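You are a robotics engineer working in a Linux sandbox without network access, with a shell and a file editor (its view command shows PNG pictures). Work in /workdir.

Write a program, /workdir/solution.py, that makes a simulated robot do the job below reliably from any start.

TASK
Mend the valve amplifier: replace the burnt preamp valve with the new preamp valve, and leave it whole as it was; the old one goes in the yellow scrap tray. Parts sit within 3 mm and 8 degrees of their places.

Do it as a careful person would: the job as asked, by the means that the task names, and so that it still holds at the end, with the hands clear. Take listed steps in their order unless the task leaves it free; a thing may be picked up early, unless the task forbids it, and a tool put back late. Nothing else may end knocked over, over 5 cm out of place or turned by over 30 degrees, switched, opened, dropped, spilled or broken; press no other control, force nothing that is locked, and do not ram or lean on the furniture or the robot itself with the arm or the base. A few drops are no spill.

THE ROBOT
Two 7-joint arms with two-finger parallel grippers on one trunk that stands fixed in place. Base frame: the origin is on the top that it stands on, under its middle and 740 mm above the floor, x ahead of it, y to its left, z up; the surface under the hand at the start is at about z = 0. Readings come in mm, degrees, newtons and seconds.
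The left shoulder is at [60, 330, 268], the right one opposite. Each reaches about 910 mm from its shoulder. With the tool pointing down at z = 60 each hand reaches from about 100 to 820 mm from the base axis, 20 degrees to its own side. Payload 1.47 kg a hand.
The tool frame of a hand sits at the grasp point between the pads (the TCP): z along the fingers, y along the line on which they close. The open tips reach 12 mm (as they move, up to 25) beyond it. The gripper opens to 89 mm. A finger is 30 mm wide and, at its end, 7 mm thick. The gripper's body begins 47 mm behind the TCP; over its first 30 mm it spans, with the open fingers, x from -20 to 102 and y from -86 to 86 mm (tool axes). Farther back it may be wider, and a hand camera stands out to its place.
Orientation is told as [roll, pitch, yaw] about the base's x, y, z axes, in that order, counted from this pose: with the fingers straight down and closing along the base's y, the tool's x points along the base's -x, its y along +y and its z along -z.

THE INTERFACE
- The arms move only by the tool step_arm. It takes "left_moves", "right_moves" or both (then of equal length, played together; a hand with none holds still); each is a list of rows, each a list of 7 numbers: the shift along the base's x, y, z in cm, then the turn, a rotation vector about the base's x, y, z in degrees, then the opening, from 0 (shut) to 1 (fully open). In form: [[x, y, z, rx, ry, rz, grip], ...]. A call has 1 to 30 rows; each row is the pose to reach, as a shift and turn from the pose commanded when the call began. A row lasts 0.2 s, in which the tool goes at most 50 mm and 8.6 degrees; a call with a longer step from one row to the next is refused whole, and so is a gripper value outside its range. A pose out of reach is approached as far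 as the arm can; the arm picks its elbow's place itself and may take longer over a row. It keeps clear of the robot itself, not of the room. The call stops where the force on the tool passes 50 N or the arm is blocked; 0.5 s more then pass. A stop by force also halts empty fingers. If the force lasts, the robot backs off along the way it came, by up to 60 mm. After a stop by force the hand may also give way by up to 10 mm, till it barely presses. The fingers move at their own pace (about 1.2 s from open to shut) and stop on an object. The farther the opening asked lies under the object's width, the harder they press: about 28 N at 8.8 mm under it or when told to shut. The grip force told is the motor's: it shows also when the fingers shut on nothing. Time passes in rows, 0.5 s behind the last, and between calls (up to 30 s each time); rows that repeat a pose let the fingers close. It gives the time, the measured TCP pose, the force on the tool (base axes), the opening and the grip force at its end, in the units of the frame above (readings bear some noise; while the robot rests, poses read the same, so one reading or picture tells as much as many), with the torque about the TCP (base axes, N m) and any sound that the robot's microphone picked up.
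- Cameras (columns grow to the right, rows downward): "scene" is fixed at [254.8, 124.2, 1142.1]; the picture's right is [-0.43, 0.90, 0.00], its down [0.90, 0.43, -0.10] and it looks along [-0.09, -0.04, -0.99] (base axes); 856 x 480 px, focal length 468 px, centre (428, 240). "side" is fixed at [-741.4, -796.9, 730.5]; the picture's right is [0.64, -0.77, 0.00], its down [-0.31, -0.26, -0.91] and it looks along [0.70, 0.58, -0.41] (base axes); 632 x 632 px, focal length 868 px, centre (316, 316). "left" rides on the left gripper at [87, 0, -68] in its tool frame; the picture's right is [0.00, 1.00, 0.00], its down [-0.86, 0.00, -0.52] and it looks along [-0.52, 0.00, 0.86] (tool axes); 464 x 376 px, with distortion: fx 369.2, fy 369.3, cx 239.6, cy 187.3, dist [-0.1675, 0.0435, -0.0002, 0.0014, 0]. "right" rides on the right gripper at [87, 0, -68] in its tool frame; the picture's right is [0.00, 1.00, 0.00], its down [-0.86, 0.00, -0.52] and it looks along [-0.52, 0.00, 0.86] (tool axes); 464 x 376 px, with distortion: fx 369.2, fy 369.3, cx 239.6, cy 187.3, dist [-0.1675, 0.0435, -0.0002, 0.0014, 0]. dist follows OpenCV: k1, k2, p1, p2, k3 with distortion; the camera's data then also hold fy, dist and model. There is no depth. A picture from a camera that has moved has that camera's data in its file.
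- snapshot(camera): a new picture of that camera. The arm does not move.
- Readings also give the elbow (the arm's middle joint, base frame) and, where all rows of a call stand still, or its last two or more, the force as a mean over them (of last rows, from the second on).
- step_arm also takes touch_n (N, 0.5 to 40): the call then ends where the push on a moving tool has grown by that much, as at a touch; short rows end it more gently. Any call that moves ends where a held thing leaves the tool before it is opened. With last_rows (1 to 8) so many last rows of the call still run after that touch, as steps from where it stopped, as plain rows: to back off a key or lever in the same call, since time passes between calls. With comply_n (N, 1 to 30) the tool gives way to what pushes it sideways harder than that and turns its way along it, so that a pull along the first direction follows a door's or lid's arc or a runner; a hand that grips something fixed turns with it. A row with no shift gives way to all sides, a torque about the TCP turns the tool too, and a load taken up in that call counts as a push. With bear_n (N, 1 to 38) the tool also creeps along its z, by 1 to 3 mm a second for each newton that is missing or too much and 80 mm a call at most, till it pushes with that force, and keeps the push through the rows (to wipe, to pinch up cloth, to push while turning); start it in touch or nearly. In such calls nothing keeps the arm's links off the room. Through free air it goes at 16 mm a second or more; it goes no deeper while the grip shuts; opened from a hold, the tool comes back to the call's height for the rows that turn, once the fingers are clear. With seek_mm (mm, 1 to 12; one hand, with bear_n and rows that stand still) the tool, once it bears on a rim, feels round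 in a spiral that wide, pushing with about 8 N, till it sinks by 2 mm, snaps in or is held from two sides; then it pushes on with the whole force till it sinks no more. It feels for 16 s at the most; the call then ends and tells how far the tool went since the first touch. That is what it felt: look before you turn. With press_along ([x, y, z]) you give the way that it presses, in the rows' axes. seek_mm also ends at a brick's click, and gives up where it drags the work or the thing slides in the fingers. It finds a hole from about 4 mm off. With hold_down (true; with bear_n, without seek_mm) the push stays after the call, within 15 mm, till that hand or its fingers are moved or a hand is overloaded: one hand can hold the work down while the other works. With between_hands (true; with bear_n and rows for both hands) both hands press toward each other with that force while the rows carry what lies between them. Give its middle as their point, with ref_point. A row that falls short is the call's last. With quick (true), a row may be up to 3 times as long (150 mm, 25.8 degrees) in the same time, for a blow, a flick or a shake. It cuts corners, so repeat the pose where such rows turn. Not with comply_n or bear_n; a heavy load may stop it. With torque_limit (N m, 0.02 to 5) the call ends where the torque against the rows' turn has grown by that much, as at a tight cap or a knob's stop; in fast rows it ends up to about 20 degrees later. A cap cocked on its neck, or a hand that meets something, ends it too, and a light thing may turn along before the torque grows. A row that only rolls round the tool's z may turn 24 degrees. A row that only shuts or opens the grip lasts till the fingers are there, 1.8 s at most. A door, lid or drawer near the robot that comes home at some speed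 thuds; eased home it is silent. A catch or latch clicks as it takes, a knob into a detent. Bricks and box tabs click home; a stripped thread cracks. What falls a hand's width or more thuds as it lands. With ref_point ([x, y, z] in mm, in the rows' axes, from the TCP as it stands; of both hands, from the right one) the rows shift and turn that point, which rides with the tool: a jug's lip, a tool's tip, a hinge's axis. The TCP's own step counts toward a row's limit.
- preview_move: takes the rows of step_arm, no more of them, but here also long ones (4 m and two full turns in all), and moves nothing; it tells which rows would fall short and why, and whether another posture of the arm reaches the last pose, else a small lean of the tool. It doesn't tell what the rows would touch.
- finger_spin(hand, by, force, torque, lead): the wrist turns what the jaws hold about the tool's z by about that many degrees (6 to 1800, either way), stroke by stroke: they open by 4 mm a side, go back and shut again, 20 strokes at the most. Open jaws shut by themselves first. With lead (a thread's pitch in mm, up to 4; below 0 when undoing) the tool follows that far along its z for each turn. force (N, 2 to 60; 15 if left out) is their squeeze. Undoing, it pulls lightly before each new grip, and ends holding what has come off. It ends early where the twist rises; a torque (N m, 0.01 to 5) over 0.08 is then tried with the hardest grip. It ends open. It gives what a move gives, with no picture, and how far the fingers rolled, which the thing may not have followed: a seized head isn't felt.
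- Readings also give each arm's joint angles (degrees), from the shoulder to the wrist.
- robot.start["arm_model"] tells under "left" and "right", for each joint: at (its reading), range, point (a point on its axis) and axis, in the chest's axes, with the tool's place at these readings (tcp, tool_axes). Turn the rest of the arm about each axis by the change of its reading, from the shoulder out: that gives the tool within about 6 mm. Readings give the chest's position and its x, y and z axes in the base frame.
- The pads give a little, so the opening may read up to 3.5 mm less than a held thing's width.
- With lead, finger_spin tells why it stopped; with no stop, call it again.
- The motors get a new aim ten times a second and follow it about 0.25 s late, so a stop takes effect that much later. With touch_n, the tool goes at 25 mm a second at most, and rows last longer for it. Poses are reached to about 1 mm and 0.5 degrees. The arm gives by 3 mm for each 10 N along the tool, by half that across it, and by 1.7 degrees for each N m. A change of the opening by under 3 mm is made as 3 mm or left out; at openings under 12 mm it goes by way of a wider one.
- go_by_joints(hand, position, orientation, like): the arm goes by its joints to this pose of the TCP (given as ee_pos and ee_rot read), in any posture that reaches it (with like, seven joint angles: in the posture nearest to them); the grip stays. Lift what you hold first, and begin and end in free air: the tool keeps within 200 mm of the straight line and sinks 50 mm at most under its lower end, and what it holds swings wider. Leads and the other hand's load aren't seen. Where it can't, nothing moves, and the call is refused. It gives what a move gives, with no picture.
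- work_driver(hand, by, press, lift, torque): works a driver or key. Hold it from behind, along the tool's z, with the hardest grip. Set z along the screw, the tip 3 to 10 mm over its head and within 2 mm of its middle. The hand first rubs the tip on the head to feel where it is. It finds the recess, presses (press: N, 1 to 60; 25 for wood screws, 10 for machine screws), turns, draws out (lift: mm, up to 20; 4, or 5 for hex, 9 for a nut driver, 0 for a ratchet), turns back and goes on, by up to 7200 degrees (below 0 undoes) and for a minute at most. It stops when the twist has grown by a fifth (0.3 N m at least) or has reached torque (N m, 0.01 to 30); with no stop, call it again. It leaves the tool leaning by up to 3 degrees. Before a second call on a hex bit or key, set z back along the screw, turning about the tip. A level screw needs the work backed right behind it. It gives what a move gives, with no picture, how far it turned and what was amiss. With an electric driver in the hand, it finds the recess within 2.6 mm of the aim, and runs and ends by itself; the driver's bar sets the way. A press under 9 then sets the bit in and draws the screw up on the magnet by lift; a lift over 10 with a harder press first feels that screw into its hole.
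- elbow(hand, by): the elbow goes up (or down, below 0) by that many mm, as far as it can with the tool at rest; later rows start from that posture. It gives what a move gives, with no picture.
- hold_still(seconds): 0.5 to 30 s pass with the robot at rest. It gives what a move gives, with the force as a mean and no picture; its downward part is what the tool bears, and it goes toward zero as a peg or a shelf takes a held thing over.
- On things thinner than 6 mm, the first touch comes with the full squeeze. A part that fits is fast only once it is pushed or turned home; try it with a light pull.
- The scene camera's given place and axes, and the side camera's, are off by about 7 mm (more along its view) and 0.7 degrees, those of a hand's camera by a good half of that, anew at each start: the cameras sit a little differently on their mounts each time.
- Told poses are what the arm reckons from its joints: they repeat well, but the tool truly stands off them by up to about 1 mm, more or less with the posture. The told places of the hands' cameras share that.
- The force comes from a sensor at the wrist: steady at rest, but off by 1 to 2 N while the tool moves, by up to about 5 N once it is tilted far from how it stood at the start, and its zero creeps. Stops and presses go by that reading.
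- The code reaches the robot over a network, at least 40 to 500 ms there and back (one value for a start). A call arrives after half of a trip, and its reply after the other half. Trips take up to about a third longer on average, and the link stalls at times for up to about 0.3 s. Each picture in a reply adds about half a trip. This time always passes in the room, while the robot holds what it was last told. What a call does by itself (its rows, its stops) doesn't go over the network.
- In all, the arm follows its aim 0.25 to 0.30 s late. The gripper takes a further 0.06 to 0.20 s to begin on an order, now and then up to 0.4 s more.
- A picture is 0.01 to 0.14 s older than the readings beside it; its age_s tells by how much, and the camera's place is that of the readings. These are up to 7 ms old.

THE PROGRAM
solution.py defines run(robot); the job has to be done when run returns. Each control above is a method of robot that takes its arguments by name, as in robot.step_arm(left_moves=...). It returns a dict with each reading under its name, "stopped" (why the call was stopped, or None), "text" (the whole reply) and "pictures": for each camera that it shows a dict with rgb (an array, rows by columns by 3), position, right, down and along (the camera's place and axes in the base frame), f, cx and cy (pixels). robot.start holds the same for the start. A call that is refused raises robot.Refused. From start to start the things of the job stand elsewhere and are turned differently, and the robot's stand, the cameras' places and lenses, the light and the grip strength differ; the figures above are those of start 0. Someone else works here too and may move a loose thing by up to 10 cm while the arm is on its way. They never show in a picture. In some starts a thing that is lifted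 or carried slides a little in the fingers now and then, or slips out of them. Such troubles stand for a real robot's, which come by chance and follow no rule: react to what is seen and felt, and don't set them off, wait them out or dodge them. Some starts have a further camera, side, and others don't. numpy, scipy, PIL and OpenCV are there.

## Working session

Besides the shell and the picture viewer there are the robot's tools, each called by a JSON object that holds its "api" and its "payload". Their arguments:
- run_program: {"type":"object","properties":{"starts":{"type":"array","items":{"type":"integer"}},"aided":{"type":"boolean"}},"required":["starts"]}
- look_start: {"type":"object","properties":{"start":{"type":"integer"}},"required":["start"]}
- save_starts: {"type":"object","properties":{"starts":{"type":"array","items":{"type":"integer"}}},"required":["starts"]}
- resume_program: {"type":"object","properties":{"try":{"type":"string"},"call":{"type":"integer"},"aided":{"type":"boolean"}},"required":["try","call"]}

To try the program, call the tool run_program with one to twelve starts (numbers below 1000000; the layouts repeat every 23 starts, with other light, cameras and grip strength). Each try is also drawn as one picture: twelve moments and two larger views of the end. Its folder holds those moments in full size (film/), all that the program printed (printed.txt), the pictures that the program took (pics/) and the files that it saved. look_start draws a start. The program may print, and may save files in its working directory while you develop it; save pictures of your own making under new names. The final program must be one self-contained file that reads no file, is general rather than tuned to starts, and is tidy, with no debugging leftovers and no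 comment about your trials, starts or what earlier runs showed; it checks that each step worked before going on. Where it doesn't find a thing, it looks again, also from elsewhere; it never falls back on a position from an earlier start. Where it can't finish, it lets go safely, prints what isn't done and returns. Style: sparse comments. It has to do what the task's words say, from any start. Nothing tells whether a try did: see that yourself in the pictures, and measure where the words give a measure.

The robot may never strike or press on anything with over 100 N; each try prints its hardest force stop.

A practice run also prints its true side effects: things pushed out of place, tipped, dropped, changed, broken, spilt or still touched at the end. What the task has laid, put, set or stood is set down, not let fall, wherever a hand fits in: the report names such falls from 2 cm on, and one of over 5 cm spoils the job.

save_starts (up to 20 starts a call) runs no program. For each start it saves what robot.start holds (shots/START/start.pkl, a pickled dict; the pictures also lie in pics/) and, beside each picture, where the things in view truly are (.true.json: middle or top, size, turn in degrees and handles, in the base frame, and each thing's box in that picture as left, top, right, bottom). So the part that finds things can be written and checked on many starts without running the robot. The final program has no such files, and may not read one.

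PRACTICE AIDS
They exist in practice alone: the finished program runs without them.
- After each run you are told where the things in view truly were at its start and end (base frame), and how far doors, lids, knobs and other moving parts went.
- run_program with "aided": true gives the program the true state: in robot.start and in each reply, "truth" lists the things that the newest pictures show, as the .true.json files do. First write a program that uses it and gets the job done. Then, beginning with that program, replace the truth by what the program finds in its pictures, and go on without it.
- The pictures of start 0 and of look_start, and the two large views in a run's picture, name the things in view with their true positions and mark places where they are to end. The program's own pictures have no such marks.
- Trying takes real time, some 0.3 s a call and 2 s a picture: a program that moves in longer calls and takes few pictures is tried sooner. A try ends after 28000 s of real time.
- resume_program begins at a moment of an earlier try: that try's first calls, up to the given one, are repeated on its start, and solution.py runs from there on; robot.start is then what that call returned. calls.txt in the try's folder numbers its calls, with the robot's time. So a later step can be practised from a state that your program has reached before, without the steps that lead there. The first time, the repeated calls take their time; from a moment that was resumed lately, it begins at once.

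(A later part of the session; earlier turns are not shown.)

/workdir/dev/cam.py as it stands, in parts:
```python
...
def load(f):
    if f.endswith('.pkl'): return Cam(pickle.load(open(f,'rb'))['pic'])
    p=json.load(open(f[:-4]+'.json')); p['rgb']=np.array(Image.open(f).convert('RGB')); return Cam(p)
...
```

```bash
cd /workdir/dev; cat p3_room.py; cat p4_job.py; cat dbg.py; cat a2.py; cat ds.py; cat lg.sh; cat /tmp/vf.py
```

```text
class Pose:
    """A place on the table and a turn about the vertical."""

    def __init__(self, x, y, yaw):
        self.p, self.yaw, self.R = np.array([x, y, 0.]), yaw, spin([0, 0, yaw])

    def __call__(self, points):
        return self.p + np.asarray(points, float) @ self.R.T

    def moved(self, x, y, yaw=0.):
        return Pose(*self([x, y, 0])[:2], self.yaw + yaw)


class Room:
    """Height maps of the things on the table."""
    CELL, CORNER = 3., np.array([-210., -570.])

    def __init__(self):
        self.xy = self.CORNER + self.CELL * np.moveaxis(np.mgrid[:300, :480], 0, -1)
        self.things, self.top = {}, np.zeros(self.xy.shape[:2])
        self.bare = self.top > 0

    def block(self, pose, half, height):
        return height * (abs((self.xy - pose.p[:2]) @ pose.R[:2, :2]) < np.add(half, 1.5)).all(-1)

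    def disc(self, centre, radius, height):
        return height * (np.linalg.norm(self.xy - centre[:2], axis=-1) < radius + 1.5)

    def put(self, name, *shapes):
        self.things[name] = np.max([0 * self.top, *shapes], 0)
        self.top = np.max(list(self.things.values()), 0)

    def at(self, points, grid=None):
        grid = self.top if grid is None else grid
        i, j = np.moveaxis(np.rint((points[..., :2] - self.CORNER) / self.CELL).astype(int), -1, 0)
        return grid[np.clip(i, 0, grid.shape[0] - 1), np.clip(j, 0, grid.shape[1] - 1)]

    def depth(self, points):
        return (self.at(points) - points[..., 2]).max(-1)

    def in_sight(self, eye, points):
        steps = np.arange(12, 230, 12)[:, None]
        return self.depth(points[..., None, :] + unit(eye - points)[..., None, :] * steps) < 0

    def spread(self, view, image, z):
        """A picture laid out on the level z, and where it shows that level."""
        uv = view.pixel(np.dstack([self.xy, np.full(self.top.shape, z)]))
        seen = sample(view.clear, uv)
        return sample(np.float32(image), uv) * seen, seen

    def match(self, views, colour, z, half, within=1.):
        """The rectangle that holds the most of a colour, with the least of it round about."""
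        shown, seen = np.sum([self.spread(view, view.mask(colour), z) for view in views], 0)
        shown = shown / np.maximum(seen, 1)
        n = int(np.hypot(*half) / self.CELL) + 8
        offsets = self.CELL * np.moveaxis(np.mgrid[-n:n + 1, -n:n + 1], 0, -1)
        best = -1, None
        for yaw in range(-90, 90, 4):
            beyond = (abs(offsets @ spin([0, 0, yaw])[:2, :2]) - half).max(-1)
            inner = np.clip(.5 - beyond / self.CELL, 0, 1)
            outer = (beyond < 15) - inner
            score = cv2.filter2D(shown, -1, inner / inner.sum() - outer / outer.sum()) * within
            if score.max() > best[0]:
                best = score.max(), Pose(*self.xy.reshape(-1, 2)[score.argmax()], yaw)
        return best

    def scan(self, views, shoulders):
        """Marks the bare table, and as a steep mound whatever is large and paper white."""
        level = np.median([view.light[view.mask('grey')] for view in views][0])
        bare, paper = np.zeros((2,) + self.top.shape, bool)
        for view in views:
            calm = np.hypot(*np.gradient(cv2.GaussianBlur(view.light, (0, 0), 1))) < .035
            bare |= self.spread(view, view.mask('grey') & calm & (abs(view.light - level) < .45), 0)[0] > .9
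            paper |= self.spread(view, view.light > level + .5, 0)[0] > .5
        self.bare = ndimage.binary_closing(bare, iterations=1)
        paper &= ~self.bare & (self.xy[..., 0] > shoulders[0][0] + 180) & (self.top == 0)
        labels, count = ndimage.label(ndimage.binary_opening(paper))
        sheets = np.zeros(self.top.shape, np.uint8)
        for label in np.flatnonzero(np.bincount(labels.ravel())[1:] > 400) + 1:
            cv2.fillConvexPoly(sheets, cv2.convexHull(np.int32(np.argwhere(labels == label)[:, ::-1])), 1)
        self.put('leaflet', np.minimum(ndimage.distance_transform_edt(sheets) * self.CELL * 3, 280))


def block_outline(pose, half, low, top, view, colour, n=9):
    """What bounds a block seen from above: a side's lower edge if it faces the eye, else its upper edge."""
    corners = np.array([[1, -1], [1, 1], [-1, 1], [-1, -1], [1, -1]]) * half
    eye = ((view.eye - pose.p) @ pose.R)[:2]
    facing = np.r_[eye, -eye] > np.r_[half, half]
    heights = np.where(facing, low, top)
    return [(pose(line([*corners[i], z], [*corners[i + 1], z], n + 2)[1:-1]), colour) for i, z in enumerate(heights)]


def amp_outline(x, view):
    amp = Pose(*x)
    chassis = block_outline(amp.moved(29.5, 0), (70.5, 139.5), [0, 0, DECK, 0], DECK, view, REDDER, 14)
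    return chassis + [(circle(amp([71.5, -7.7, 111.4]), UP, 13.9), LIGHTER)]


class Job:
    def __init__(self, robot):
        self.robot, self.room = robot, Room()
        self.arm, self.other = Arm(robot, 'left'), Arm(robot, 'right')
        picture, arm = robot.start['pictures']['left'], self.arm
        self.told = arm.rot.T @ (picture['position'] - arm.pos), arm.rot.T @ camera_axes(picture)
        self.mount, self.grey = self.told, 0.
        self.load = np.zeros((0, 3))
        self.floor = 300
        room, origin = self.room, Pose(0, 0, 0)
        room.put('robot', room.disc(arm.shoulder, 62, 900), room.disc(self.other.shoulder, 62, 900),
                 room.disc(origin.p, 46, 45), room.block(origin.moved(-9, 0), (81, 25), 100),
                 room.block(origin.moved(-100, 0), (90, 25), 900))

    def take(self):
        picture = self.robot.snapshot(camera='left')['pictures']['left']
        return picture, self.arm.pos, camera_axes(picture) @ self.told[1].T

    def view(self):
        return View(*self.take(), self.mount, self.arm.width, self.grey)

    def hull(self, opening, margin, loaded=True):
        """Points on the hand and what it holds, in tool axes; the body gets a wider margin than the fingers."""
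        points = [box_points(low - margin - 3 * (i > 5), high + margin + 3 * (i > 5), 9 if i < 6 else 18)
                  for i, (low, high) in enumerate(hand_boxes(opening))]
        return np.concatenate(points + [self.load + shift for shift in box_points([-margin] * 3, [margin] * 3, 99)] * loaded)

    def route(self, p, T):
        """Rows to a pose that pass over the things on the table and round the robot's own columns."""
        arm, hull = self.arm, self.hull(self.arm.grip, 10)
        poses = [(arm.p, arm.T)] + arm.path(arm.p, arm.T, p, T, 8, 2.5)
        share = np.linspace(0, 1, len(poses))
        floor = self.floor if np.linalg.norm((p - arm.p)[:2]) > 50 else 0
        outward = unit(((p + arm.p) / 2 - arm.shoulder) * [1, 1, 0])
        for bow in (0, 40, 80, 130):
            track = np.array([q for q, _ in poses]) + bow * np.sin(np.pi * share)[:, None] * outward
            points = np.array([q + hull @ R.T for q, (_, R) in zip(track, poses)])
            lift = np.maximum((np.maximum(self.room.at(points), floor) - points[..., 2]).max(1), 0)
            if lift.max() > 400:
                continue
            away = abs(np.arange(len(poses)) - np.arange(len(poses))[:, None])
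            track[:, 2] = (track[:, 2] + lift - 8 * np.maximum(away - 2, 0)).max(1)
            fine = [(q, R) for q, (_, R) in zip(track, poses)]
            fine = arm.path(arm.p, arm.T, *fine[0], 8, 2.5) + fine + arm.path(*fine[-1], p, T, 8, 2.5)
            rows, step = [(arm.p, arm.T)], 28 if len(self.load) else 42
            for pose, (q, R) in zip(fine, fine[1:]):
                if np.linalg.norm(q - rows[-1][0]) > step or np.linalg.norm(rotvec(R @ rows[-1][1].T)) > 8:
                    rows.append(pose)
            yield rows[1:] + [(p, T)] * 2

    def travel(self, p, T, then=None):
        """Goes to a pose if there is a way, and if the pose then is in reach from there."""
        for rows in self.route(np.array(p, float), T):
            if self.arm.reaches(rows + ([] if then is None else [(then, T)])):
                self.check(self.arm.follow(rows), 'the arm was stopped on its way')
                return True
        return False

    def check(self, good, trouble):
        if not good:
            raise Trouble(trouble)

    def aim(self, target, yaw, distance, pitch=0.):
        T = tool(yaw, pitch)
        return target - T @ (self.mount[0] + distance * self.mount[1][:, 2]), T

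    def look_round(self, target, distance, count=3):
        """Views of a point from sides as different as the room allows."""
        arm, hull, options = self.arm, self.hull(self.arm.grip, 10), []
        for yaw in range(0, 360, 15):
            for farther, pitch in ((0, 0), (40, 0), (0, -12), (40, 12), (90, 0)):
                p, T = self.aim(target, yaw, distance + farther, pitch)
                if (abs(arm.wrist_angle(p, T)) < 150 and self.room.depth(p + hull @ T.T) < 0
                        and self.room.in_sight(p + T @ self.mount[0], circle(target, UP, 6, 4)).all()):
                    options.append((arm.wrist_angle(p, T), p, T))
                    break
        if not options:
            return []
        angles = np.array([option[0] for option in options])
        span = min(np.ptp(angles), 75 * (count - 1))
        now = arm.wrist_angle(arm.p, arm.T)
        middle = np.clip(now, angles.min() + span / 2, angles.max() - span / 2)
        wanted = middle + np.linspace(-.5, .5, count) * span * (1 if now < middle else -1)
        views = []
        for angle in wanted:
            options.sort(key=lambda option: abs(option[0] - angle))
            for _ in range(min(5, len(options))):
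                if self.travel(*options.pop(0)[1:]):
                    views.append(self.view())
                    break
        return views

    def park_other_arm(self):
        for q in ([100, -30, -100, 95, 0, 70, -90], [150, -10, -168, 80, 0, 75, -90]):
            self.other.by_joints(*self.other.forward(np.array(q, float))[:2], q)

    def survey(self):
        arm, room, shots = self.arm, self.room, []
        self.park_other_arm()
        arm.move(arm.p + UP * max(400 - arm.p[2], 0), grip=OPEN)
        for x, y, yaw in ((230, 470, 180), (230, 100, 180), (210, -200, 180)):
            p, T = self.aim(np.array([x, y, 0.]), yaw, 560, 20)
            q = arm.posture(p, T)
            if (q is not None and not shots and arm.by_joints(p, T, q)) or self.travel(p, T):
                shots.append(self.take())
        self.mount = measure_mount([shot[0] for shot in shots], self.told)
        self.grey = np.median([light_and_hue(shot[0]['rgb'])[1] for shot in shots], (0, 1, 2))
        views = [View(*shot, self.mount, OPEN, self.grey) for shot in shots]
        self.find_amp(views)
        self.find_tray(views)
        score, self.board = room.match(views, 'green', 12, (44, 39))
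        room.put('board', room.block(self.board, (50, 45), 12), room.disc(self.board.p, 20, 21))
        room.scan(views, [arm.shoulder])
        self.floor = 65

    def find_amp(self, views):
        room = self.room
        score, chassis = room.match(views, 'red', 50, (72, 142))
        guesses = [chassis.moved(0, 0, turn).moved(-29.5, 0) for turn in (0, 180)]
        x, share = max((fit(views, amp_outline, [*guess.p[:2], guess.yaw], [10, 10, 4], (12, 8, 5, 3, 2))
                        for guess in guesses), key=lambda result: result[1])
        self.amp = amp = Pose(*x)
        log('amp', score, x, share)
        room.put('amp', room.block(amp.moved(29.5, 0), (70.5, 140), DECK), room.block(amp.moved(-48, 19), (9, 36), 45),
                 room.block(amp.moved(71.5, 80), (23, 36), 119), room.block(amp.moved(72, -88), (21, 27), 112),
                 room.disc(amp([71.5, -7.7, 0]), 14, 112), *(room.disc(amp([0, y, 0]), 4, 80) for y in (-101, 101)),
                 *(room.disc(amp([0, y, 0]), r, z - drop) for y, z in ((0, 139), (-56, 131)) for r, drop in ((3, 0), (10, 8))))
        room.put('cage', room.block(amp, (33, 92), 148), room.block(amp, (6, 25), 170))

    def find_tray(self, views):
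        room = self.room
        score, self.tray = room.match(views, 'yellow', 18, (65, 50))
        log('tray', score, self.tray.p, self.tray.yaw)
        room.put('tray', room.block(self.tray, (66, 51), 26) - room.block(self.tray, (55, 40), 22))

import pickle as _pk
def log(*a):
    with open('log.txt','a') as f: print(*[np.round(x,2) if isinstance(x,(np.ndarray,float)) else x for x in a],file=f)
class Spy:
    def __init__(s,r): s.r=r; s.start=r.start; s.Refused=r.Refused; s.n=0; s.truth={}; s.tag=''; s.note(r.start); s.pics=[]
    def note(s,o):
        for t in o.get('truth',[]): s.truth[t['name']+('_top' if 'top' in t else '')]=t
    def __getattr__(s,name):
        def call(**kw):
            s.n+=1
            try: o=getattr(s.r,name)(**kw)
            except s.Refused as e:
                log(s.n,name,'REFUSED',str(e)[:200]); raise
            s.note(o)
            opt={k:v for k,v in kw.items() if not k.endswith('_moves') and k not in('position','orientation','like','hand')}
            h='right' if 'right_moves' in kw or kw.get('hand')=='right' else 'left'
            if name=='snapshot':
                p=dict(o['pictures'][kw['camera']]); p.pop('rgb')
                s.pics.append(dict(n=s.n,tag=s.tag,cam=kw['camera'],pic=p,truth=o.get('truth'),pos=s.last['left_ee_pos'],rot=s.last['left_ee_rot'],w=s.last['left_grip_width']))
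                cv2.imwrite(f"v{s.n:03d}_{s.tag}.png",o['pictures'][kw['camera']]['rgb'][...,::-1])
                _pk.dump(s.pics,open('pics.pkl','wb'))
                log(s.n,'snap',s.tag)
            elif name=='preview_move': log(s.n,'preview',o['text'][:170])
            else:
                s.last=o
                extra=[l[:150] for l in o['text'].split('\n') if not l.startswith(('left_','right_','time','chest','left joints allow','right joints allow'))]
                log(s.n,name[:4],h[0],'t',o['time'],o[h+'_ee_pos'],o[h+'_ee_rot'],'F',o[h+'_contact_force'],'M',o[h+'_moment'],'w',o[h+'_grip_width'],'J',[int(j) for j in o[h+'_joint angles']],opt or '',extra or '')
            return o
        return call

def run(robot):
    robot=Spy(robot); robot.last=robot.start
    job=Job(robot); robot.tag='survey'; job.survey()
    log('board',job.board.p,job.board.yaw)
    im=np.dstack([job.room.bare*90,np.minimum(job.room.top,255),job.room.top*0]).astype(np.uint8)[::-1,::-1]
    cv2.imwrite('room.png',im)
    robot.tag='vfar'; job.look_round(job.board.p+[0,0,25],340)
    V=np.array(robot.truth['new preamp valve']['centre'],float)
    robot.tag='vnear'; job.look_round(V,210)
import pickle,glob,numpy as np,cv2,sys
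sys.path.insert(0,'/workdir/dev')
from cam import Cam
from mont import mont
def shots(d,tags=None):
    d=glob.glob('/workdir/runs/'+d)[0]; out=[]
    for p in pickle.load(open(d+'/pics.pkl','rb')):
        if tags and p['tag'] not in tags: continue
        if p['cam']!='left' and not tags: continue
        q=dict(p['pic']); q['rgb']=cv2.imread(f"{d}/v{p['n']:03d}_{p['tag']}.png")[...,::-1].copy()
        p['pic']=q; p['c']=Cam(q); p['run']=d.split('/')[-1]
        p['t']={t['name']+('_top' if 'top' in t else ''):t for t in p['truth'] or []}
        out.append(p)
    return out
def crop(p,X,mm=45,size=220,gain=1.6,img=None):
    c=p['c']; u,v=c.px(X)[0]; r=mm*369/np.linalg.norm(np.array(X)-c.o); s=size/(2*r)
    M=np.array([[s,0,size/2-s*u],[0,s,size/2-s*v]])
    im=cv2.warpAffine(c.rgb if img is None else img,M,(size,size),flags=cv2.INTER_CUBIC)
    return np.clip(im*float(gain),0,255).astype(np.uint8)
FULL=['008_start1','009_start3','009_start7','009_start10','009_start13','009_start16']
ALL=FULL+['009_start5','009_start18','009_start19']
import os
def lib(*parts):
    g={}
    exec(''.join(open(f'/workdir/dev/{p}.py').read() for p in parts),g); return g
def told_of(d):
    n=int(d.split('start')[1]); s=pickle.load(open(f'/workdir/shots/{n}/start.pkl','rb')); return s
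def draw(view,curves,gain=1.5,scale=2,col=(0,255,0)):
    im=cv2.resize(np.clip(view.rgb*gain,0,255).astype(np.uint8),None,fx=scale,fy=scale,interpolation=cv2.INTER_CUBIC)
    for pts in curves:
        for u,v in view.pixel(pts):
            if abs(u)<2000 and abs(v)<2000: cv2.circle(im,(int((u+.5)*scale*16-8),int((v+.5)*scale*16-8)),16,col,-1,cv2.LINE_AA,4)
    return im
TOLD=(np.array([86.5,0,-68.]),np.array([[0,1,0],[-.8560,0,-.5170],[-.5170,0,.8560]]).T)
def view_of(g,p,mount=TOLD):
    q=p['pic']; T=np.array([q[k] for k in('right','down','along')]).T@TOLD[1].T
    return g['View'](q,np.array(p['pos'],float),T,mount,p['w'])
def views_of(g,d,tags=None):
    S=shots(d); m=g['measure_mount']([p['pic'] for p in S if p['w']>88 and p['tag'] in('survey','vfar','cage')],TOLD)
    out=[]
    for p in S:
        if tags is None or p['tag'] in tags:
            v=view_of(g,p,m); v.info=p; out.append(v)
    return out
#!/bin/bash
# compact log: lg.sh run from to
awk -v a=$2 -v b=$3 '{ if ($1 ~ /^[0-9]+$/) n=$1; if (n>=a && n<=b) print }' runs/$1*/log.txt | sed -e 's/, /,/g' -e 's/ M \[[^]]*\]//' -e "s/ (left hand): the force on the tool changed by as much as was asked.*/ TOUCH/" -e 's/step l t //' | cut -c1-${4:-210}
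import sys,time; sys.path.insert(0,'dev')
from ds import *
g=lib('p1_core','p2_view'); globals().update(g)
np.set_printoptions(precision=2,suppress=True,linewidth=200)
def cues(v):
    logs=np.log(v.rgb+10); light=logs@np.float32([.3,.5,.2])
    slope=np.hypot(cv2.Sobel(light,-1,1,0),cv2.Sobel(light,-1,0,1))/8
    busy=slope/(slope+.04)
    hue=logs-light[...,None]
    tint=np.linalg.norm(hue-np.median(hue[(np.ptp(hue,axis=2)<.3)&(v.clear>0)],0),axis=2)
    return np.dstack([light,busy,np.minimum(tint,.4),v.clear]).astype(np.float32)
def dome(v,X):
    ray=unit(X-v.eye); e1=unit(np.cross(ray,v.axes[:,1])); e2=np.cross(ray,e1)
    a=v.pixel(X); u1=v.pixel(X+10.5*e1)-a; u2=v.pixel(X+10.5*e2)-a
    an=np.arange(12)*np.pi/6; n=u1[:,None]*np.cos(an)[:,None]+u2[:,None]*np.sin(an)[:,None]
    P=sample(v.cues,a[:,None,None]+n[:,:,None]*np.array([.35,.75,1.3])[:,None])
    dark=np.tanh((P[:,:,2,0]-P[:,:,1,0])/.25).mean(1)
    dark2=np.tanh((P[:,:,2,0]-P[:,:,0,0])/.25).mean(1)
    return np.c_[dark,dark2,P[:,:,:2,1].mean((1,2)),P[:,:,2,1].mean(1),P[:,:,:2,2].mean((1,2))],P[:,:,:,3].min((1,2))>.5
W=np.array([.7,.3,1.5,-.5,-2])
for d in ALL:
    A=views_of(g,d,['survey','vfar'])
    for name,V in (('survey',A[1:3]),('all',A[1:])):
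        t=V[-1].info['t']['new preamp valve']; c=np.array(t['centre'])
        for v in V: v.cues=cues(v)
        t0=time.time()
        G=np.stack(np.meshgrid(np.arange(-30,260,3.),np.arange(-330,-50,3.),[10.5,22.5,31,39.5,51.5],indexing='ij'),-1); X=G.reshape(-1,3)
        F=[dome(v,X) for v in V]
        f=sum(a*b[:,None] for a,b in F)/np.maximum(sum(b for a,b in F),len(V)*.75)[:,None]
        s=f@W; near=np.linalg.norm((X-c)[:,:2],axis=1)<25
        i=np.where(near,s,-9).argmax(); j=np.where(~near,s,-9).argmax()
        print(d[4:].ljust(8),name.ljust(6),len(V),X[i]-c*[1,1,0],'%.2f'%s[i],f[i],'|',X[j],'%.2f'%s[j],f[j],'%.1fs'%(time.time()-t0))
```

```bash
cd /workdir; ls runs shots | head -100; cat dev/a1.py; cat dev/mont.py; dev/lg.sh 010_start18 0 100 260; nproc; free -g
```

```text
runs:
003_start0
004_start0
005_start0
006_start18
007_start2
008_start1
009_start10
009_start13
009_start16
009_start18
009_start19
009_start3
009_start5
009_start7
010_start18
010_start5

shots:
0
1
10
11
12
13
14
15
16
17
18
19
2
20
21
22
23
24
25
26
27
28
29
3
30
31
32
33
34
35
36
37
38
39
4
5
6
7
8
9

def run(robot):
    robot=Spy(robot); robot.last=robot.start
    L,R=Arm(robot,'left'),Arm(robot,'right')
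    def snap(tag,c='left'):
        robot.tag=tag; robot.snapshot(camera=c)
    def tr(n): return np.array(robot.truth[n]['centre'],float)
    def jump(p,T):
        p=np.array(p,float); q=L.posture(p,T)
        return q is not None and L.by_joints(p,T,q)
    def view(P,yaw,dist,tag,pitch=0):
        T=tool(yaw,pitch); p=np.array(P)-T@(EYE+dist*unit(np.array([-.47,0,.88])))
        if L.reaches(L.path(L.p,L.T,p,T,60,20)) and L.move(p,T,rest=1): snap(tag)
    for q in ([100,-30,-100,95,0,70,-90],[150,-10,-168,80,0,75,-90]):
        x,M,_,_=R.forward(np.array(q,float)); R.by_joints(x,M,q)
    snap('scene','scene')
    L.move(L.p*[1,1,0]+[0,0,400])
    jump([250,30,400],tool(150)); snap('survey')
    jump([160,-120,330],tool(240)); snap('survey')
    jump([190,-200,330],tool(180)); snap('survey')
    V=tr('new preamp valve')
    a=bearing(V-R.shoulder)+180
    for y in (a-70,a-35,min(a+20,262)): view(V,y,260,'vfar')
    for y in (min(a+20,262),a-25,a-70): view(V,y,185,'vnear')
    L.move(L.p*[1,1,0]+[0,0,300])
    if robot.truth['new preamp valve']['tilt']>10: return
    C=tr('valve cage')*[1,1,0]
    for y,d in ((240,300),(170,230),(90,170),(10,230)): view(C+[10,0,150],y,d,'cage')
    L.move(C+[0,0,230],tool(90),grip=40)
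    L.move(C+[0,0,179],step=8,touch_n=5); snap('preclose'); L.move(grip=0); snap('cagegrip')
    L.move(C+[0,0,200],step=4); L.move(C+[0,0,280],step=15); snap('cageup')
    K=np.array([190,600,0.])
    L.move([290,250,280],step=25); L.move([290,450,280],step=25); L.move(K+[0,0,280],step=25); L.move(K+[0,0,125],step=20); snap('cageup')
    L.move(K+[0,0,118.5],step=2,rest=1); L.move(grip=40); L.move(K+[0,0,230]); snap('cagepark')
    S=C+[0,56,0]
    L.move([300,400,230]); L.move([280,200,230]); L.move(S+[0,0,220])
    for y,d in ((170,220),(90,200),(0,200)): view(S+[0,-10,70],y,d,'open')
    L.move(S+[0,0,150],tool(0),grip=42,rest=1); snap('shieldover')
    L.move(S+[0,0,112],step=8,touch_n=5); snap('preclose'); L.move(grip=0); snap('shieldgrip')
    L.move(S+[0,0,135],step=4); L.move(S+[0,0,200],step=15); snap('shieldup')
    H=np.array([280,450,0.])
    L.move([280,200,200],tool(60),step=25); L.move(H+[0,0,200],tool(120),step=25); L.move(H+[0,0,60],step=25); L.move(H+[0,0,45],step=3,touch_n=2)
    L.move(grip=42); L.move(H+[0,0,130]); snap('shieldpark'); L.move(H+[0,0,200])
    L.move([280,200,200],tool(60)); L.move(S+[0,0,200],tool(0)); L.move(S+[0,0,150],rest=1); snap('oldover')
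    L.move(S+[0,0,110],step=8,touch_n=5); snap('preclose'); L.move(grip=0); snap('oldgrip')
    L.move(S+[0,0,125],step=2); L.move(S+[0,0,200],step=15); snap('oldup')
    Y=np.array(robot.truth['yellow scrap tray_top']['top'],float)*[1,1,0]
    L.move([260,-100,200],tool(60),step=25); L.move(Y+[0,0,170],tool(90),step=25); snap('tray')
    Y=np.array(robot.truth['yellow scrap tray_top']['top'],float)*[1,1,0]
    L.move(Y+[0,0,170]); L.move(Y+[0,0,60],step=20); L.move(Y+[0,0,45],step=3,touch_n=2); L.move(grip=40); L.move(Y+[0,0,170]); snap('trayafter')
    L.move([220,-180,220],tool(170)); snap('survey2')
    t=robot.truth['new preamp valve']; V=tr('new preamp valve'); log('valve',t)
    if t['tilt']>10: return
    a=bearing(V-R.shoulder)+180; yaw=min(a,255); stripe=t['yaw']-90
    pitch=-18 if np.linalg.norm((V-R.shoulder)[:2])<130 else 0
    T=tool(yaw,pitch); G=V+[0,0,21]
    L.move(G-T[:,2]*130,T,grip=42); L.move(G-T[:,2]*45,rest=1); snap('newover'); log('valve',robot.truth['new preamp valve'])
    L.move(G,step=8,touch_n=3); snap('preclose'); L.move(grip=0); snap('newgrip')
    L.move(G+[0,0,30],step=8); L.move(G+[40,10,120],step=20); snap('newup')
    W=np.array([285,C[1]-190,0.])
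    L.move(W+[0,0,180],tool(170,pitch),step=25); stripe+=170-yaw
    L.move(W+[0,0,56],step=20); L.move(W+[0,0,40],step=3,touch_n=2); L.move(grip=42); L.move(L.p-L.T[:,2]*80)
    for y in (240,150,60,-30): view(W+[0,0,25],y,190,'work')
    t=robot.truth['new preamp valve']; V=tr('new preamp valve'); log('valve',t,stripe); stripe=t['yaw']-90
    az=bearing(V-L.shoulder)+180; yaw=az+np.clip(wrap(stripe-180-az),-160,160); off=wrap(stripe-180-yaw)
    G=V*[1,1,0]+[0,0,48]
    L.move(G+[0,0,80],tool(yaw)); L.move(G+[0,0,45],rest=1); snap('newover')
    L.move(G,step=8,touch_n=3); snap('preclose'); L.move(grip=0); snap('newgrip')
    L.move(G+[0,0,30],step=8); snap('newup'); L.move(G+[0,0,152],step=20)
    L.move(S+[0,0,200],tool(-off),step=25); L.move(S+[0,0,150],step=15,rest=1); snap('insert')
    L.move(S+[0,0,121],step=8,rest=2); snap('insert'); log('valve',robot.truth['new preamp valve'])
    L.move(S+[0,0,105],step=2,touch_n=4)
    L.move(rest=12,bear_n=18); snap('pushed'); log('valve',robot.truth['new preamp valve'])
    L.move(L.p+[0,0,4.5],rest=2)
    L.move(grip=40); L.move(S+[0,0,150],tool(0),rest=1); snap('seated'); L.move(S+[0,0,200])
    L.move([280,200,200],tool(60)); L.move(H+[0,0,200],tool(120),grip=42); L.move(H+[0,0,100],rest=1); snap('shieldpark')
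    H=tr('valve shield')*[1,1,0]; L.move(H+[0,0,100]); L.move(H+[0,0,52],step=8,touch_n=3); snap('preclose'); L.move(grip=0); snap('shieldgrip')
    L.move(H+[0,0,200],step=20); L.move([280,200,200],tool(60),step=25); L.move(S+[0,0,200],tool(0),step=25); L.move(S+[0,0,172],step=10,rest=1); snap('shieldup')
    L.move(S+[0,0,108],step=4,touch_n=3); L.move(grip=42); L.move(S+[0,0,150],rest=1); snap('shieldover'); L.move(S+[0,0,230])
    L.move([280,200,230],tool(60)); L.move([300,400,230],tool(90)); L.move(K+[0,0,230],grip=40,rest=1); snap('cagepark')
    K=tr('valve cage')*[1,1,0]; L.move(K+[0,0,160]); L.move(K+[0,0,119],step=8,touch_n=5); snap('preclose'); L.move(grip=0); snap('cagegrip')
    L.move(K+[0,0,280],step=20); L.move([290,450,280],step=25); L.move([290,250,280],step=25); L.move(C+[0,0,280],step=25); snap('cageup')
    L.move(C+[0,0,205],step=10,rest=1,touch_n=5); snap('cagelow'); L.move(C+[0,0,178.5],step=3,touch_n=6,rest=1)
    L.move(grip=40); L.move(C+[0,0,280],grip=80); snap('done')
import sys
from PIL import Image, ImageDraw
def mont(files,out,cols,scale=1.0,labels=None,crop=None):
    ims=[Image.open(f).convert('RGB') if isinstance(f,str) else Image.fromarray(f) for f in files]
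    if crop: ims=[i.crop(crop) for i in ims]
    ims=[i.resize((int(i.width*scale),int(i.height*scale)),Image.LANCZOS) for i in ims]
    w=max(i.width for i in ims);h=max(i.height for i in ims)
    rows=(len(ims)+cols-1)//cols
    M=Image.new('RGB',(w*cols,h*rows))
    for k,i in enumerate(ims):
        M.paste(i,((k%cols)*w,(k//cols)*h))
        ImageDraw.Draw(M).text(((k%cols)*w+3,(k//cols)*h+3),str(labels[k]) if labels else (files[k][-28:] if isinstance(files[k],str) else str(k)),fill=(255,255,0))
    M.save(out)
if __name__=='__main__':
    mont(sys.argv[4:],sys.argv[1],int(sys.argv[2]),float(sys.argv[3]))
1 go_b r t 2.4 [605.6,-377.1,326.3] [9.0,29.7,-91.5] F [0.5,0.7,2.5] w 88.8 J [99,-32,-98,94,-2,70,-88]  
2 go_b r t 4.3 [610.5,-516.5,409.2] [15.0,2.2,-108.1] F [0.6,1.1,1.3] w 88.8 J [141,-10,-157,79,-2,75,-88]  
3 5.2 [317.4,39.7,410.3] [0.0,0.0,-0.1] F [0.1,-0.2,-0.1] w 88.8 J [37,-15,9,102,2,92,-134]  
4 go_b l t 7.9 [280.0,470.8,455.8] [-0.1,20.1,179.9] F [1.0,-0.4,0.3] w 88.8 J [-35,-49,-4,123,8,90,-37]  
5 snap survey
6 preview every row is in reach
7 11.0 [280.4,100.4,455.7] [-0.1,20.1,180.0] F [0.6,0.1,0.3] w 88.8 J [-34,-66,34,113,36,102,2]  
8 snap survey
9 preview every row is in reach
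10 13.7 [260.7,-199.7,455.9] [-0.1,20.1,180.0] F [1.0,0.1,-0.3] w 88.8 J [-63,-51,77,53,45,107,44]  
11 snap survey
amp 0.45329875 [133.59  24.28  -0.51] 0.65
tray 0.91195893 [ 261. -327.    0.] 2
board [ 123. -207.    0.] -82
12 preview every row is in reach
13 19.2 [165.9,-121.9,250.2] [-0.1,0.1,-119.9] F [-0.1,-0.1,0.3] w 88.8 J [-25,-54,74,111,51,89,98]  
14 snap vfar
15 preview every row is in reach
16 22.5 [216.6,-226.0,249.6] [0.1,0.2,165.0] F [0.0,-0.5,0.2] w 88.8 J [-54,-44,103,84,42,84,33]  
17 snap vfar
18 preview left hand would fall short: row 5,6 (row 5: the arm is stretched; short by 9.0 mm and 2.0 degrees; no clear posture reaches the last pose from here; it does with the too
19 preview left hand would fall short: row 3,4,5,6 (row 3: the arm is stretched; short by 5.0 mm and 2.0 degrees; no clear posture reaches the last pose from here; it does with t
20 preview left hand would fall short: row 4,5,6,7 (row 4: the arm is stretched; short by 31.0 mm and 7.0 degrees; no clear posture reaches the last pose from here; it does with 
21 preview left hand would fall short: row 3,4,5,6,7,8,9,10 (row 3: the arm is stretched; short by 9.0 mm and 1.0 degrees; no clear posture reaches the last pose from here; i
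22 preview every row is in reach
23 24.6 [208.1,-249.5,250.4] [0.0,0.1,150.0] F [-0.1,-0.2,0.5] w 88.8 J [-59,-45,108,77,42,86,22]  
24 snap vfar
25 preview every row is in reach
26 28.4 [67.4,-150.2,200.8] [-0.2,0.2,-119.9] F [-0.5,-0.3,0.5] w 88.8 J [-14,-41,87,114,43,73,117]  
27 snap vnear
2
               total        used        free      shared  buff/cache   available
Mem:               3           0           3           0           0           3
Swap:              0           0           0
```

View /workdir/start0/pics/000_scene.png

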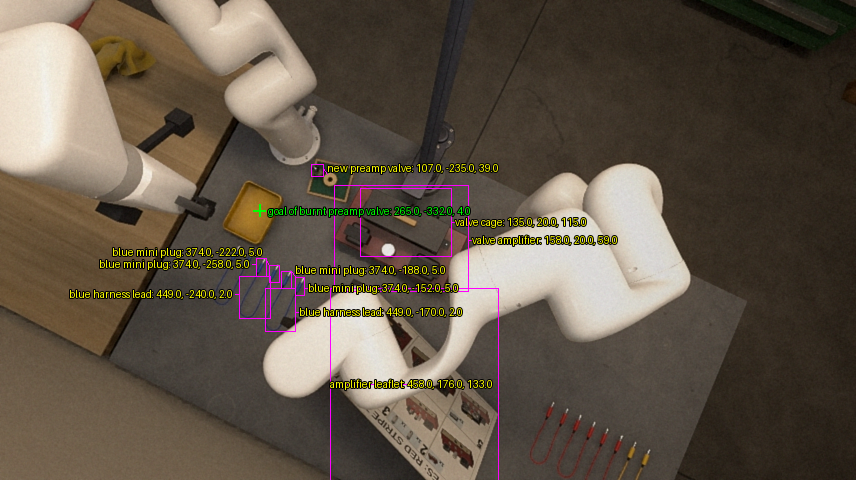

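```bash
cd /workdir; cat dev/summ.py; ls shots/0 shots/0/pics 2>/dev/null; python3 - <<'E'
import json,glob
for n in range(23):
    T={}
    for f in glob.glob(f'shots/{n}/**/*.true.json',recursive=True):
        d=json.load(open(f))
        L=d if isinstance(d,list) else d.get('things',d)
        for t in L: T.setdefault(t['name']+('_top' if 'top' in t else ''),t)
    if n==0:
        for k,t in T.items(): print(k,{a:b for a,b in t.items() if a not in('name',)})
    g=lambda k:(T[k].get('centre') or T[k].get('top'),T[k].get('yaw'),T[k].get('tilt')) if k in T else None
    print(n,'V',g('new preamp valve'),'C',g('valve cage'),'T',g('yellow scrap tray_top'),'L',g('amplifier leaflet'))
E
```

```text
import json,glob,pickle,sys
for s in range(40):
    d=pickle.load(open(f'shots/{s}/start.pkl','rb'))
    th={}
    for f in glob.glob(f'shots/{s}/pics/*.true.json'):
        for t in json.load(open(f))['things']:
            th.setdefault(t['name'],[])
            k=(tuple(t.get('centre',t.get('top'))),t.get('yaw'),tuple(t.get('size',[])))
            if k not in th[t['name']]: th[t['name']].append(k)
    print('---',s,list(d['pictures']),d['left_ee_pos'],d['left_ee_rot'],d['right_ee_pos'],d['right_ee_rot'],d['chest position'],d['arm_model']['left']['point'][0], d['pictures']['scene']['position'])
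    if s<24:
      for n,v in th.items():
        if 'plug' in n or 'lead' in n: continue
        print('   ',n,v)
shots/0:
pics
start.pkl

shots/0/pics:
000_left.json
000_left.png
000_left.true.json
000_right.json
000_right.png
000_right.true.json
000_scene.json
000_scene.png
000_scene.true.json
000_side.json
000_side.png
000_side.true.json
new preamp valve {'centre': [107.0, -235.0, 39.0], 'size': [21.0, 21.0, 54.0], 'yaw': -140.0, 'tilt': 0, 'foot_top_z': [12.0, 66.0], 'box': [390, 460, 403, 495]}
power valve {'centre': [135.0, 20.0, 100.0], 'size': [21.0, 21.0, 77.0], 'yaw': -90.0, 'tilt': 0, 'foot_top_z': [62.0, 139.0], 'box': [268, 360, 282, 396]}
rectifier valve {'centre': [135.0, -36.0, 96.0], 'size': [21.0, 21.0, 69.0], 'yaw': -90.0, 'tilt': 0, 'foot_top_z': [62.0, 131.0], 'box': [295, 372, 305, 407]}
valve shield {'centre': [135.0, 76.0, 89.0], 'size': [26.0, 26.0, 57.0], 'yaw': -90.0, 'tilt': 0, 'foot_top_z': [60.0, 117.0], 'box': [240, 353, 258, 390]}
valve cage {'centre': [135.0, 20.0, 115.0], 'size': [222.0, 66.0, 110.0], 'yaw': -90.0, 'tilt': 0, 'foot_top_z': [60.0, 170.0], 'box': [217, 326, 334, 426]}
yellow scrap tray_top {'top': [265.0, -332.0, 4.0], 'size': [90.0, 120.0], 'yaw': 90.0}
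amplifier leaflet {'centre': [458.0, 176.0, 133.0], 'size': [420.0, 193.0, 265.0], 'yaw': -109.0, 'tilt': 0, 'foot_top_z': [0.0, 265.0], 'box': [237, 179, 423, 369]}
valve amplifier {'centre': [158.0, 20.0, 59.0], 'size': [280.0, 158.0, 118.0], 'yaw': -90.0, 'tilt': 0, 'foot_top_z': [0.0, 118.0], 'box': [196, 329, 385, 469]}
blue mini plug {'centre': [374.0, -152.0, 5.0], 'size': [9.0, 9.0, 46.0], 'yaw': 90.0, 'tilt': 90, 'foot_top_z': [0.0, 9.0]}
blue harness lead {'centre': [449.0, -170.0, 2.0], 'corners': [[395.0, -152.0, 5.0], [395.0, -188.0, 5.0], [491.0, -183.0, 2.0], [492.0, -155.0, 2.0]], 'top_z': 5.0, 'box': [489, 382, 500, 398]}
0 V ([107.0, -235.0, 39.0], -140.0, 0) C ([135.0, 20.0, 115.0], -90.0, 0) T ([265.0, -332.0, 4.0], 90.0, None) L ([458.0, 176.0, 133.0], -109.0, 0)
1 V ([131.0, -202.0, 39.0], -113.0, 0) C ([135.0, 20.0, 115.0], -90.0, 0) T ([265.0, -332.0, 4.0], 90.0, None) L ([460.0, 141.0, 133.0], -88.0, 0)
2 V ([115.0, -221.0, 39.0], 76.0, 0) C ([135.0, 70.0, 115.0], -90.0, 0) T ([265.0, -282.0, 4.0], 90.0, None) L ([466.0, 230.0, 133.0], -84.0, 0)
3 V ([148.0, -101.0, 27.0], -39.0, 0) C ([135.0, 70.0, 115.0], -90.0, 0) T ([265.0, -282.0, 4.0], 90.0, None) L ([450.0, 165.0, 133.0], -97.0, 0)
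4 V ([142.0, -214.0, 27.0], 44.0, 0) C ([135.0, 70.0, 115.0], -90.0, 0) T ([265.0, -282.0, 4.0], 90.0, None) L ([453.0, 154.0, 133.0], -87.0, 0)
5 V ([112.0, -139.0, 24.0], 14.0, 42) C ([135.0, 20.0, 115.0], -90.0, 0) T ([265.0, -332.0, 4.0], 90.0, None) L ([443.0, 118.0, 133.0], -92.0, 0)
6 V ([83.0, -166.0, 39.0], -61.0, 0) C ([135.0, 70.0, 115.0], -90.0, 0) T ([265.0, -282.0, 4.0], 90.0, None) L ([457.0, 176.0, 133.0], -93.0, 0)
7 V ([67.0, -219.0, 39.0], -20.0, 0) C ([135.0, 20.0, 115.0], -90.0, 0) T ([265.0, -332.0, 4.0], 90.0, None) L ([456.0, 154.0, 133.0], -69.0, 0)
8 V ([145.0, -181.0, 39.0], 73.0, 0) C ([135.0, 20.0, 115.0], -90.0, 0) T ([265.0, -332.0, 4.0], 90.0, None) L ([449.0, 138.0, 133.0], -91.0, 0)
9 V ([69.0, -158.0, 39.0], 141.0, 0) C ([135.0, 20.0, 115.0], -90.0, 0) T ([265.0, -332.0, 4.0], 90.0, None) L ([462.0, 165.0, 133.0], -102.0, 0)
10 V ([42.0, -174.0, 27.0], 100.0, 0) C ([135.0, 70.0, 115.0], -90.0, 0) T ([265.0, -282.0, 4.0], 90.0, None) L ([445.0, 136.0, 133.0], -90.0, 0)
11 V ([159.0, -254.0, 39.0], 90.0, 0) C ([135.0, 20.0, 115.0], -90.0, 0) T ([265.0, -332.0, 4.0], 90.0, None) L ([451.0, 173.0, 133.0], -104.0, 0)
12 V ([143.0, -159.0, 27.0], 72.0, 0) C ([135.0, 20.0, 115.0], -90.0, 0) T ([265.0, -332.0, 4.0], 90.0, None) L ([447.0, 134.0, 133.0], -90.0, 0)
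13 V ([120.0, -114.0, 39.0], -14.0, 0) C ([135.0, 70.0, 115.0], -90.0, 0) T ([265.0, -282.0, 4.0], 90.0, None) L ([458.0, 160.0, 133.0], -72.0, 0)
14 V ([117.0, -235.0, 39.0], 1.0, 0) C ([135.0, 20.0, 115.0], -90.0, 0) T ([265.0, -332.0, 4.0], 90.0, None) L ([447.0, 83.0, 133.0], -87.0, 0)
15 V ([104.0, -179.0, 39.0], -86.0, 0) C ([135.0, 20.0, 115.0], -90.0, 0) T ([265.0, -332.0, 4.0], 90.0, None) L ([466.0, 103.0, 133.0], -92.0, 0)
16 V ([156.0, -268.0, 27.0], -16.0, 0) C ([135.0, 20.0, 115.0], -90.0, 0) T ([265.0, -332.0, 4.0], 90.0, None) L ([456.0, 192.0, 133.0], -95.0, 0)
17 V ([131.0, -238.0, 39.0], 111.0, 0) C ([135.0, 20.0, 115.0], -90.0, 0) T ([265.0, -332.0, 4.0], 90.0, None) L ([445.0, 134.0, 133.0], -94.0, 0)
18 V ([35.0, -217.0, 10.0], 95.0, 90) C ([135.0, 20.0, 115.0], -90.0, 0) T ([265.0, -332.0, 4.0], 90.0, None) L ([447.0, 123.0, 133.0], -94.0, 0)
19 V ([195.0, -240.0, 10.0], 97.0, 90) C ([135.0, 20.0, 115.0], -90.0, 0) T ([265.0, -332.0, 4.0], 90.0, None) L ([443.0, 84.0, 133.0], -87.0, 0)
20 V ([108.0, -210.0, 27.0], 6.0, 0) C ([135.0, 70.0, 115.0], -90.0, 0) T ([265.0, -282.0, 4.0], 90.0, None) L ([444.0, 186.0, 133.0], -93.0, 0)
21 V ([146.0, -201.0, 39.0], 45.0, 0) C ([135.0, 20.0, 115.0], -90.0, 0) T ([265.0, -332.0, 4.0], 90.0, None) L ([464.0, 131.0, 133.0], -85.0, 0)
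22 V ([156.0, -260.0, 39.0], 83.0, 0) C ([135.0, 20.0, 115.0], -90.0, 0) T ([265.0, -332.0, 4.0], 90.0, None) L ([459.0, 124.0, 133.0], -87.0, 0)
```

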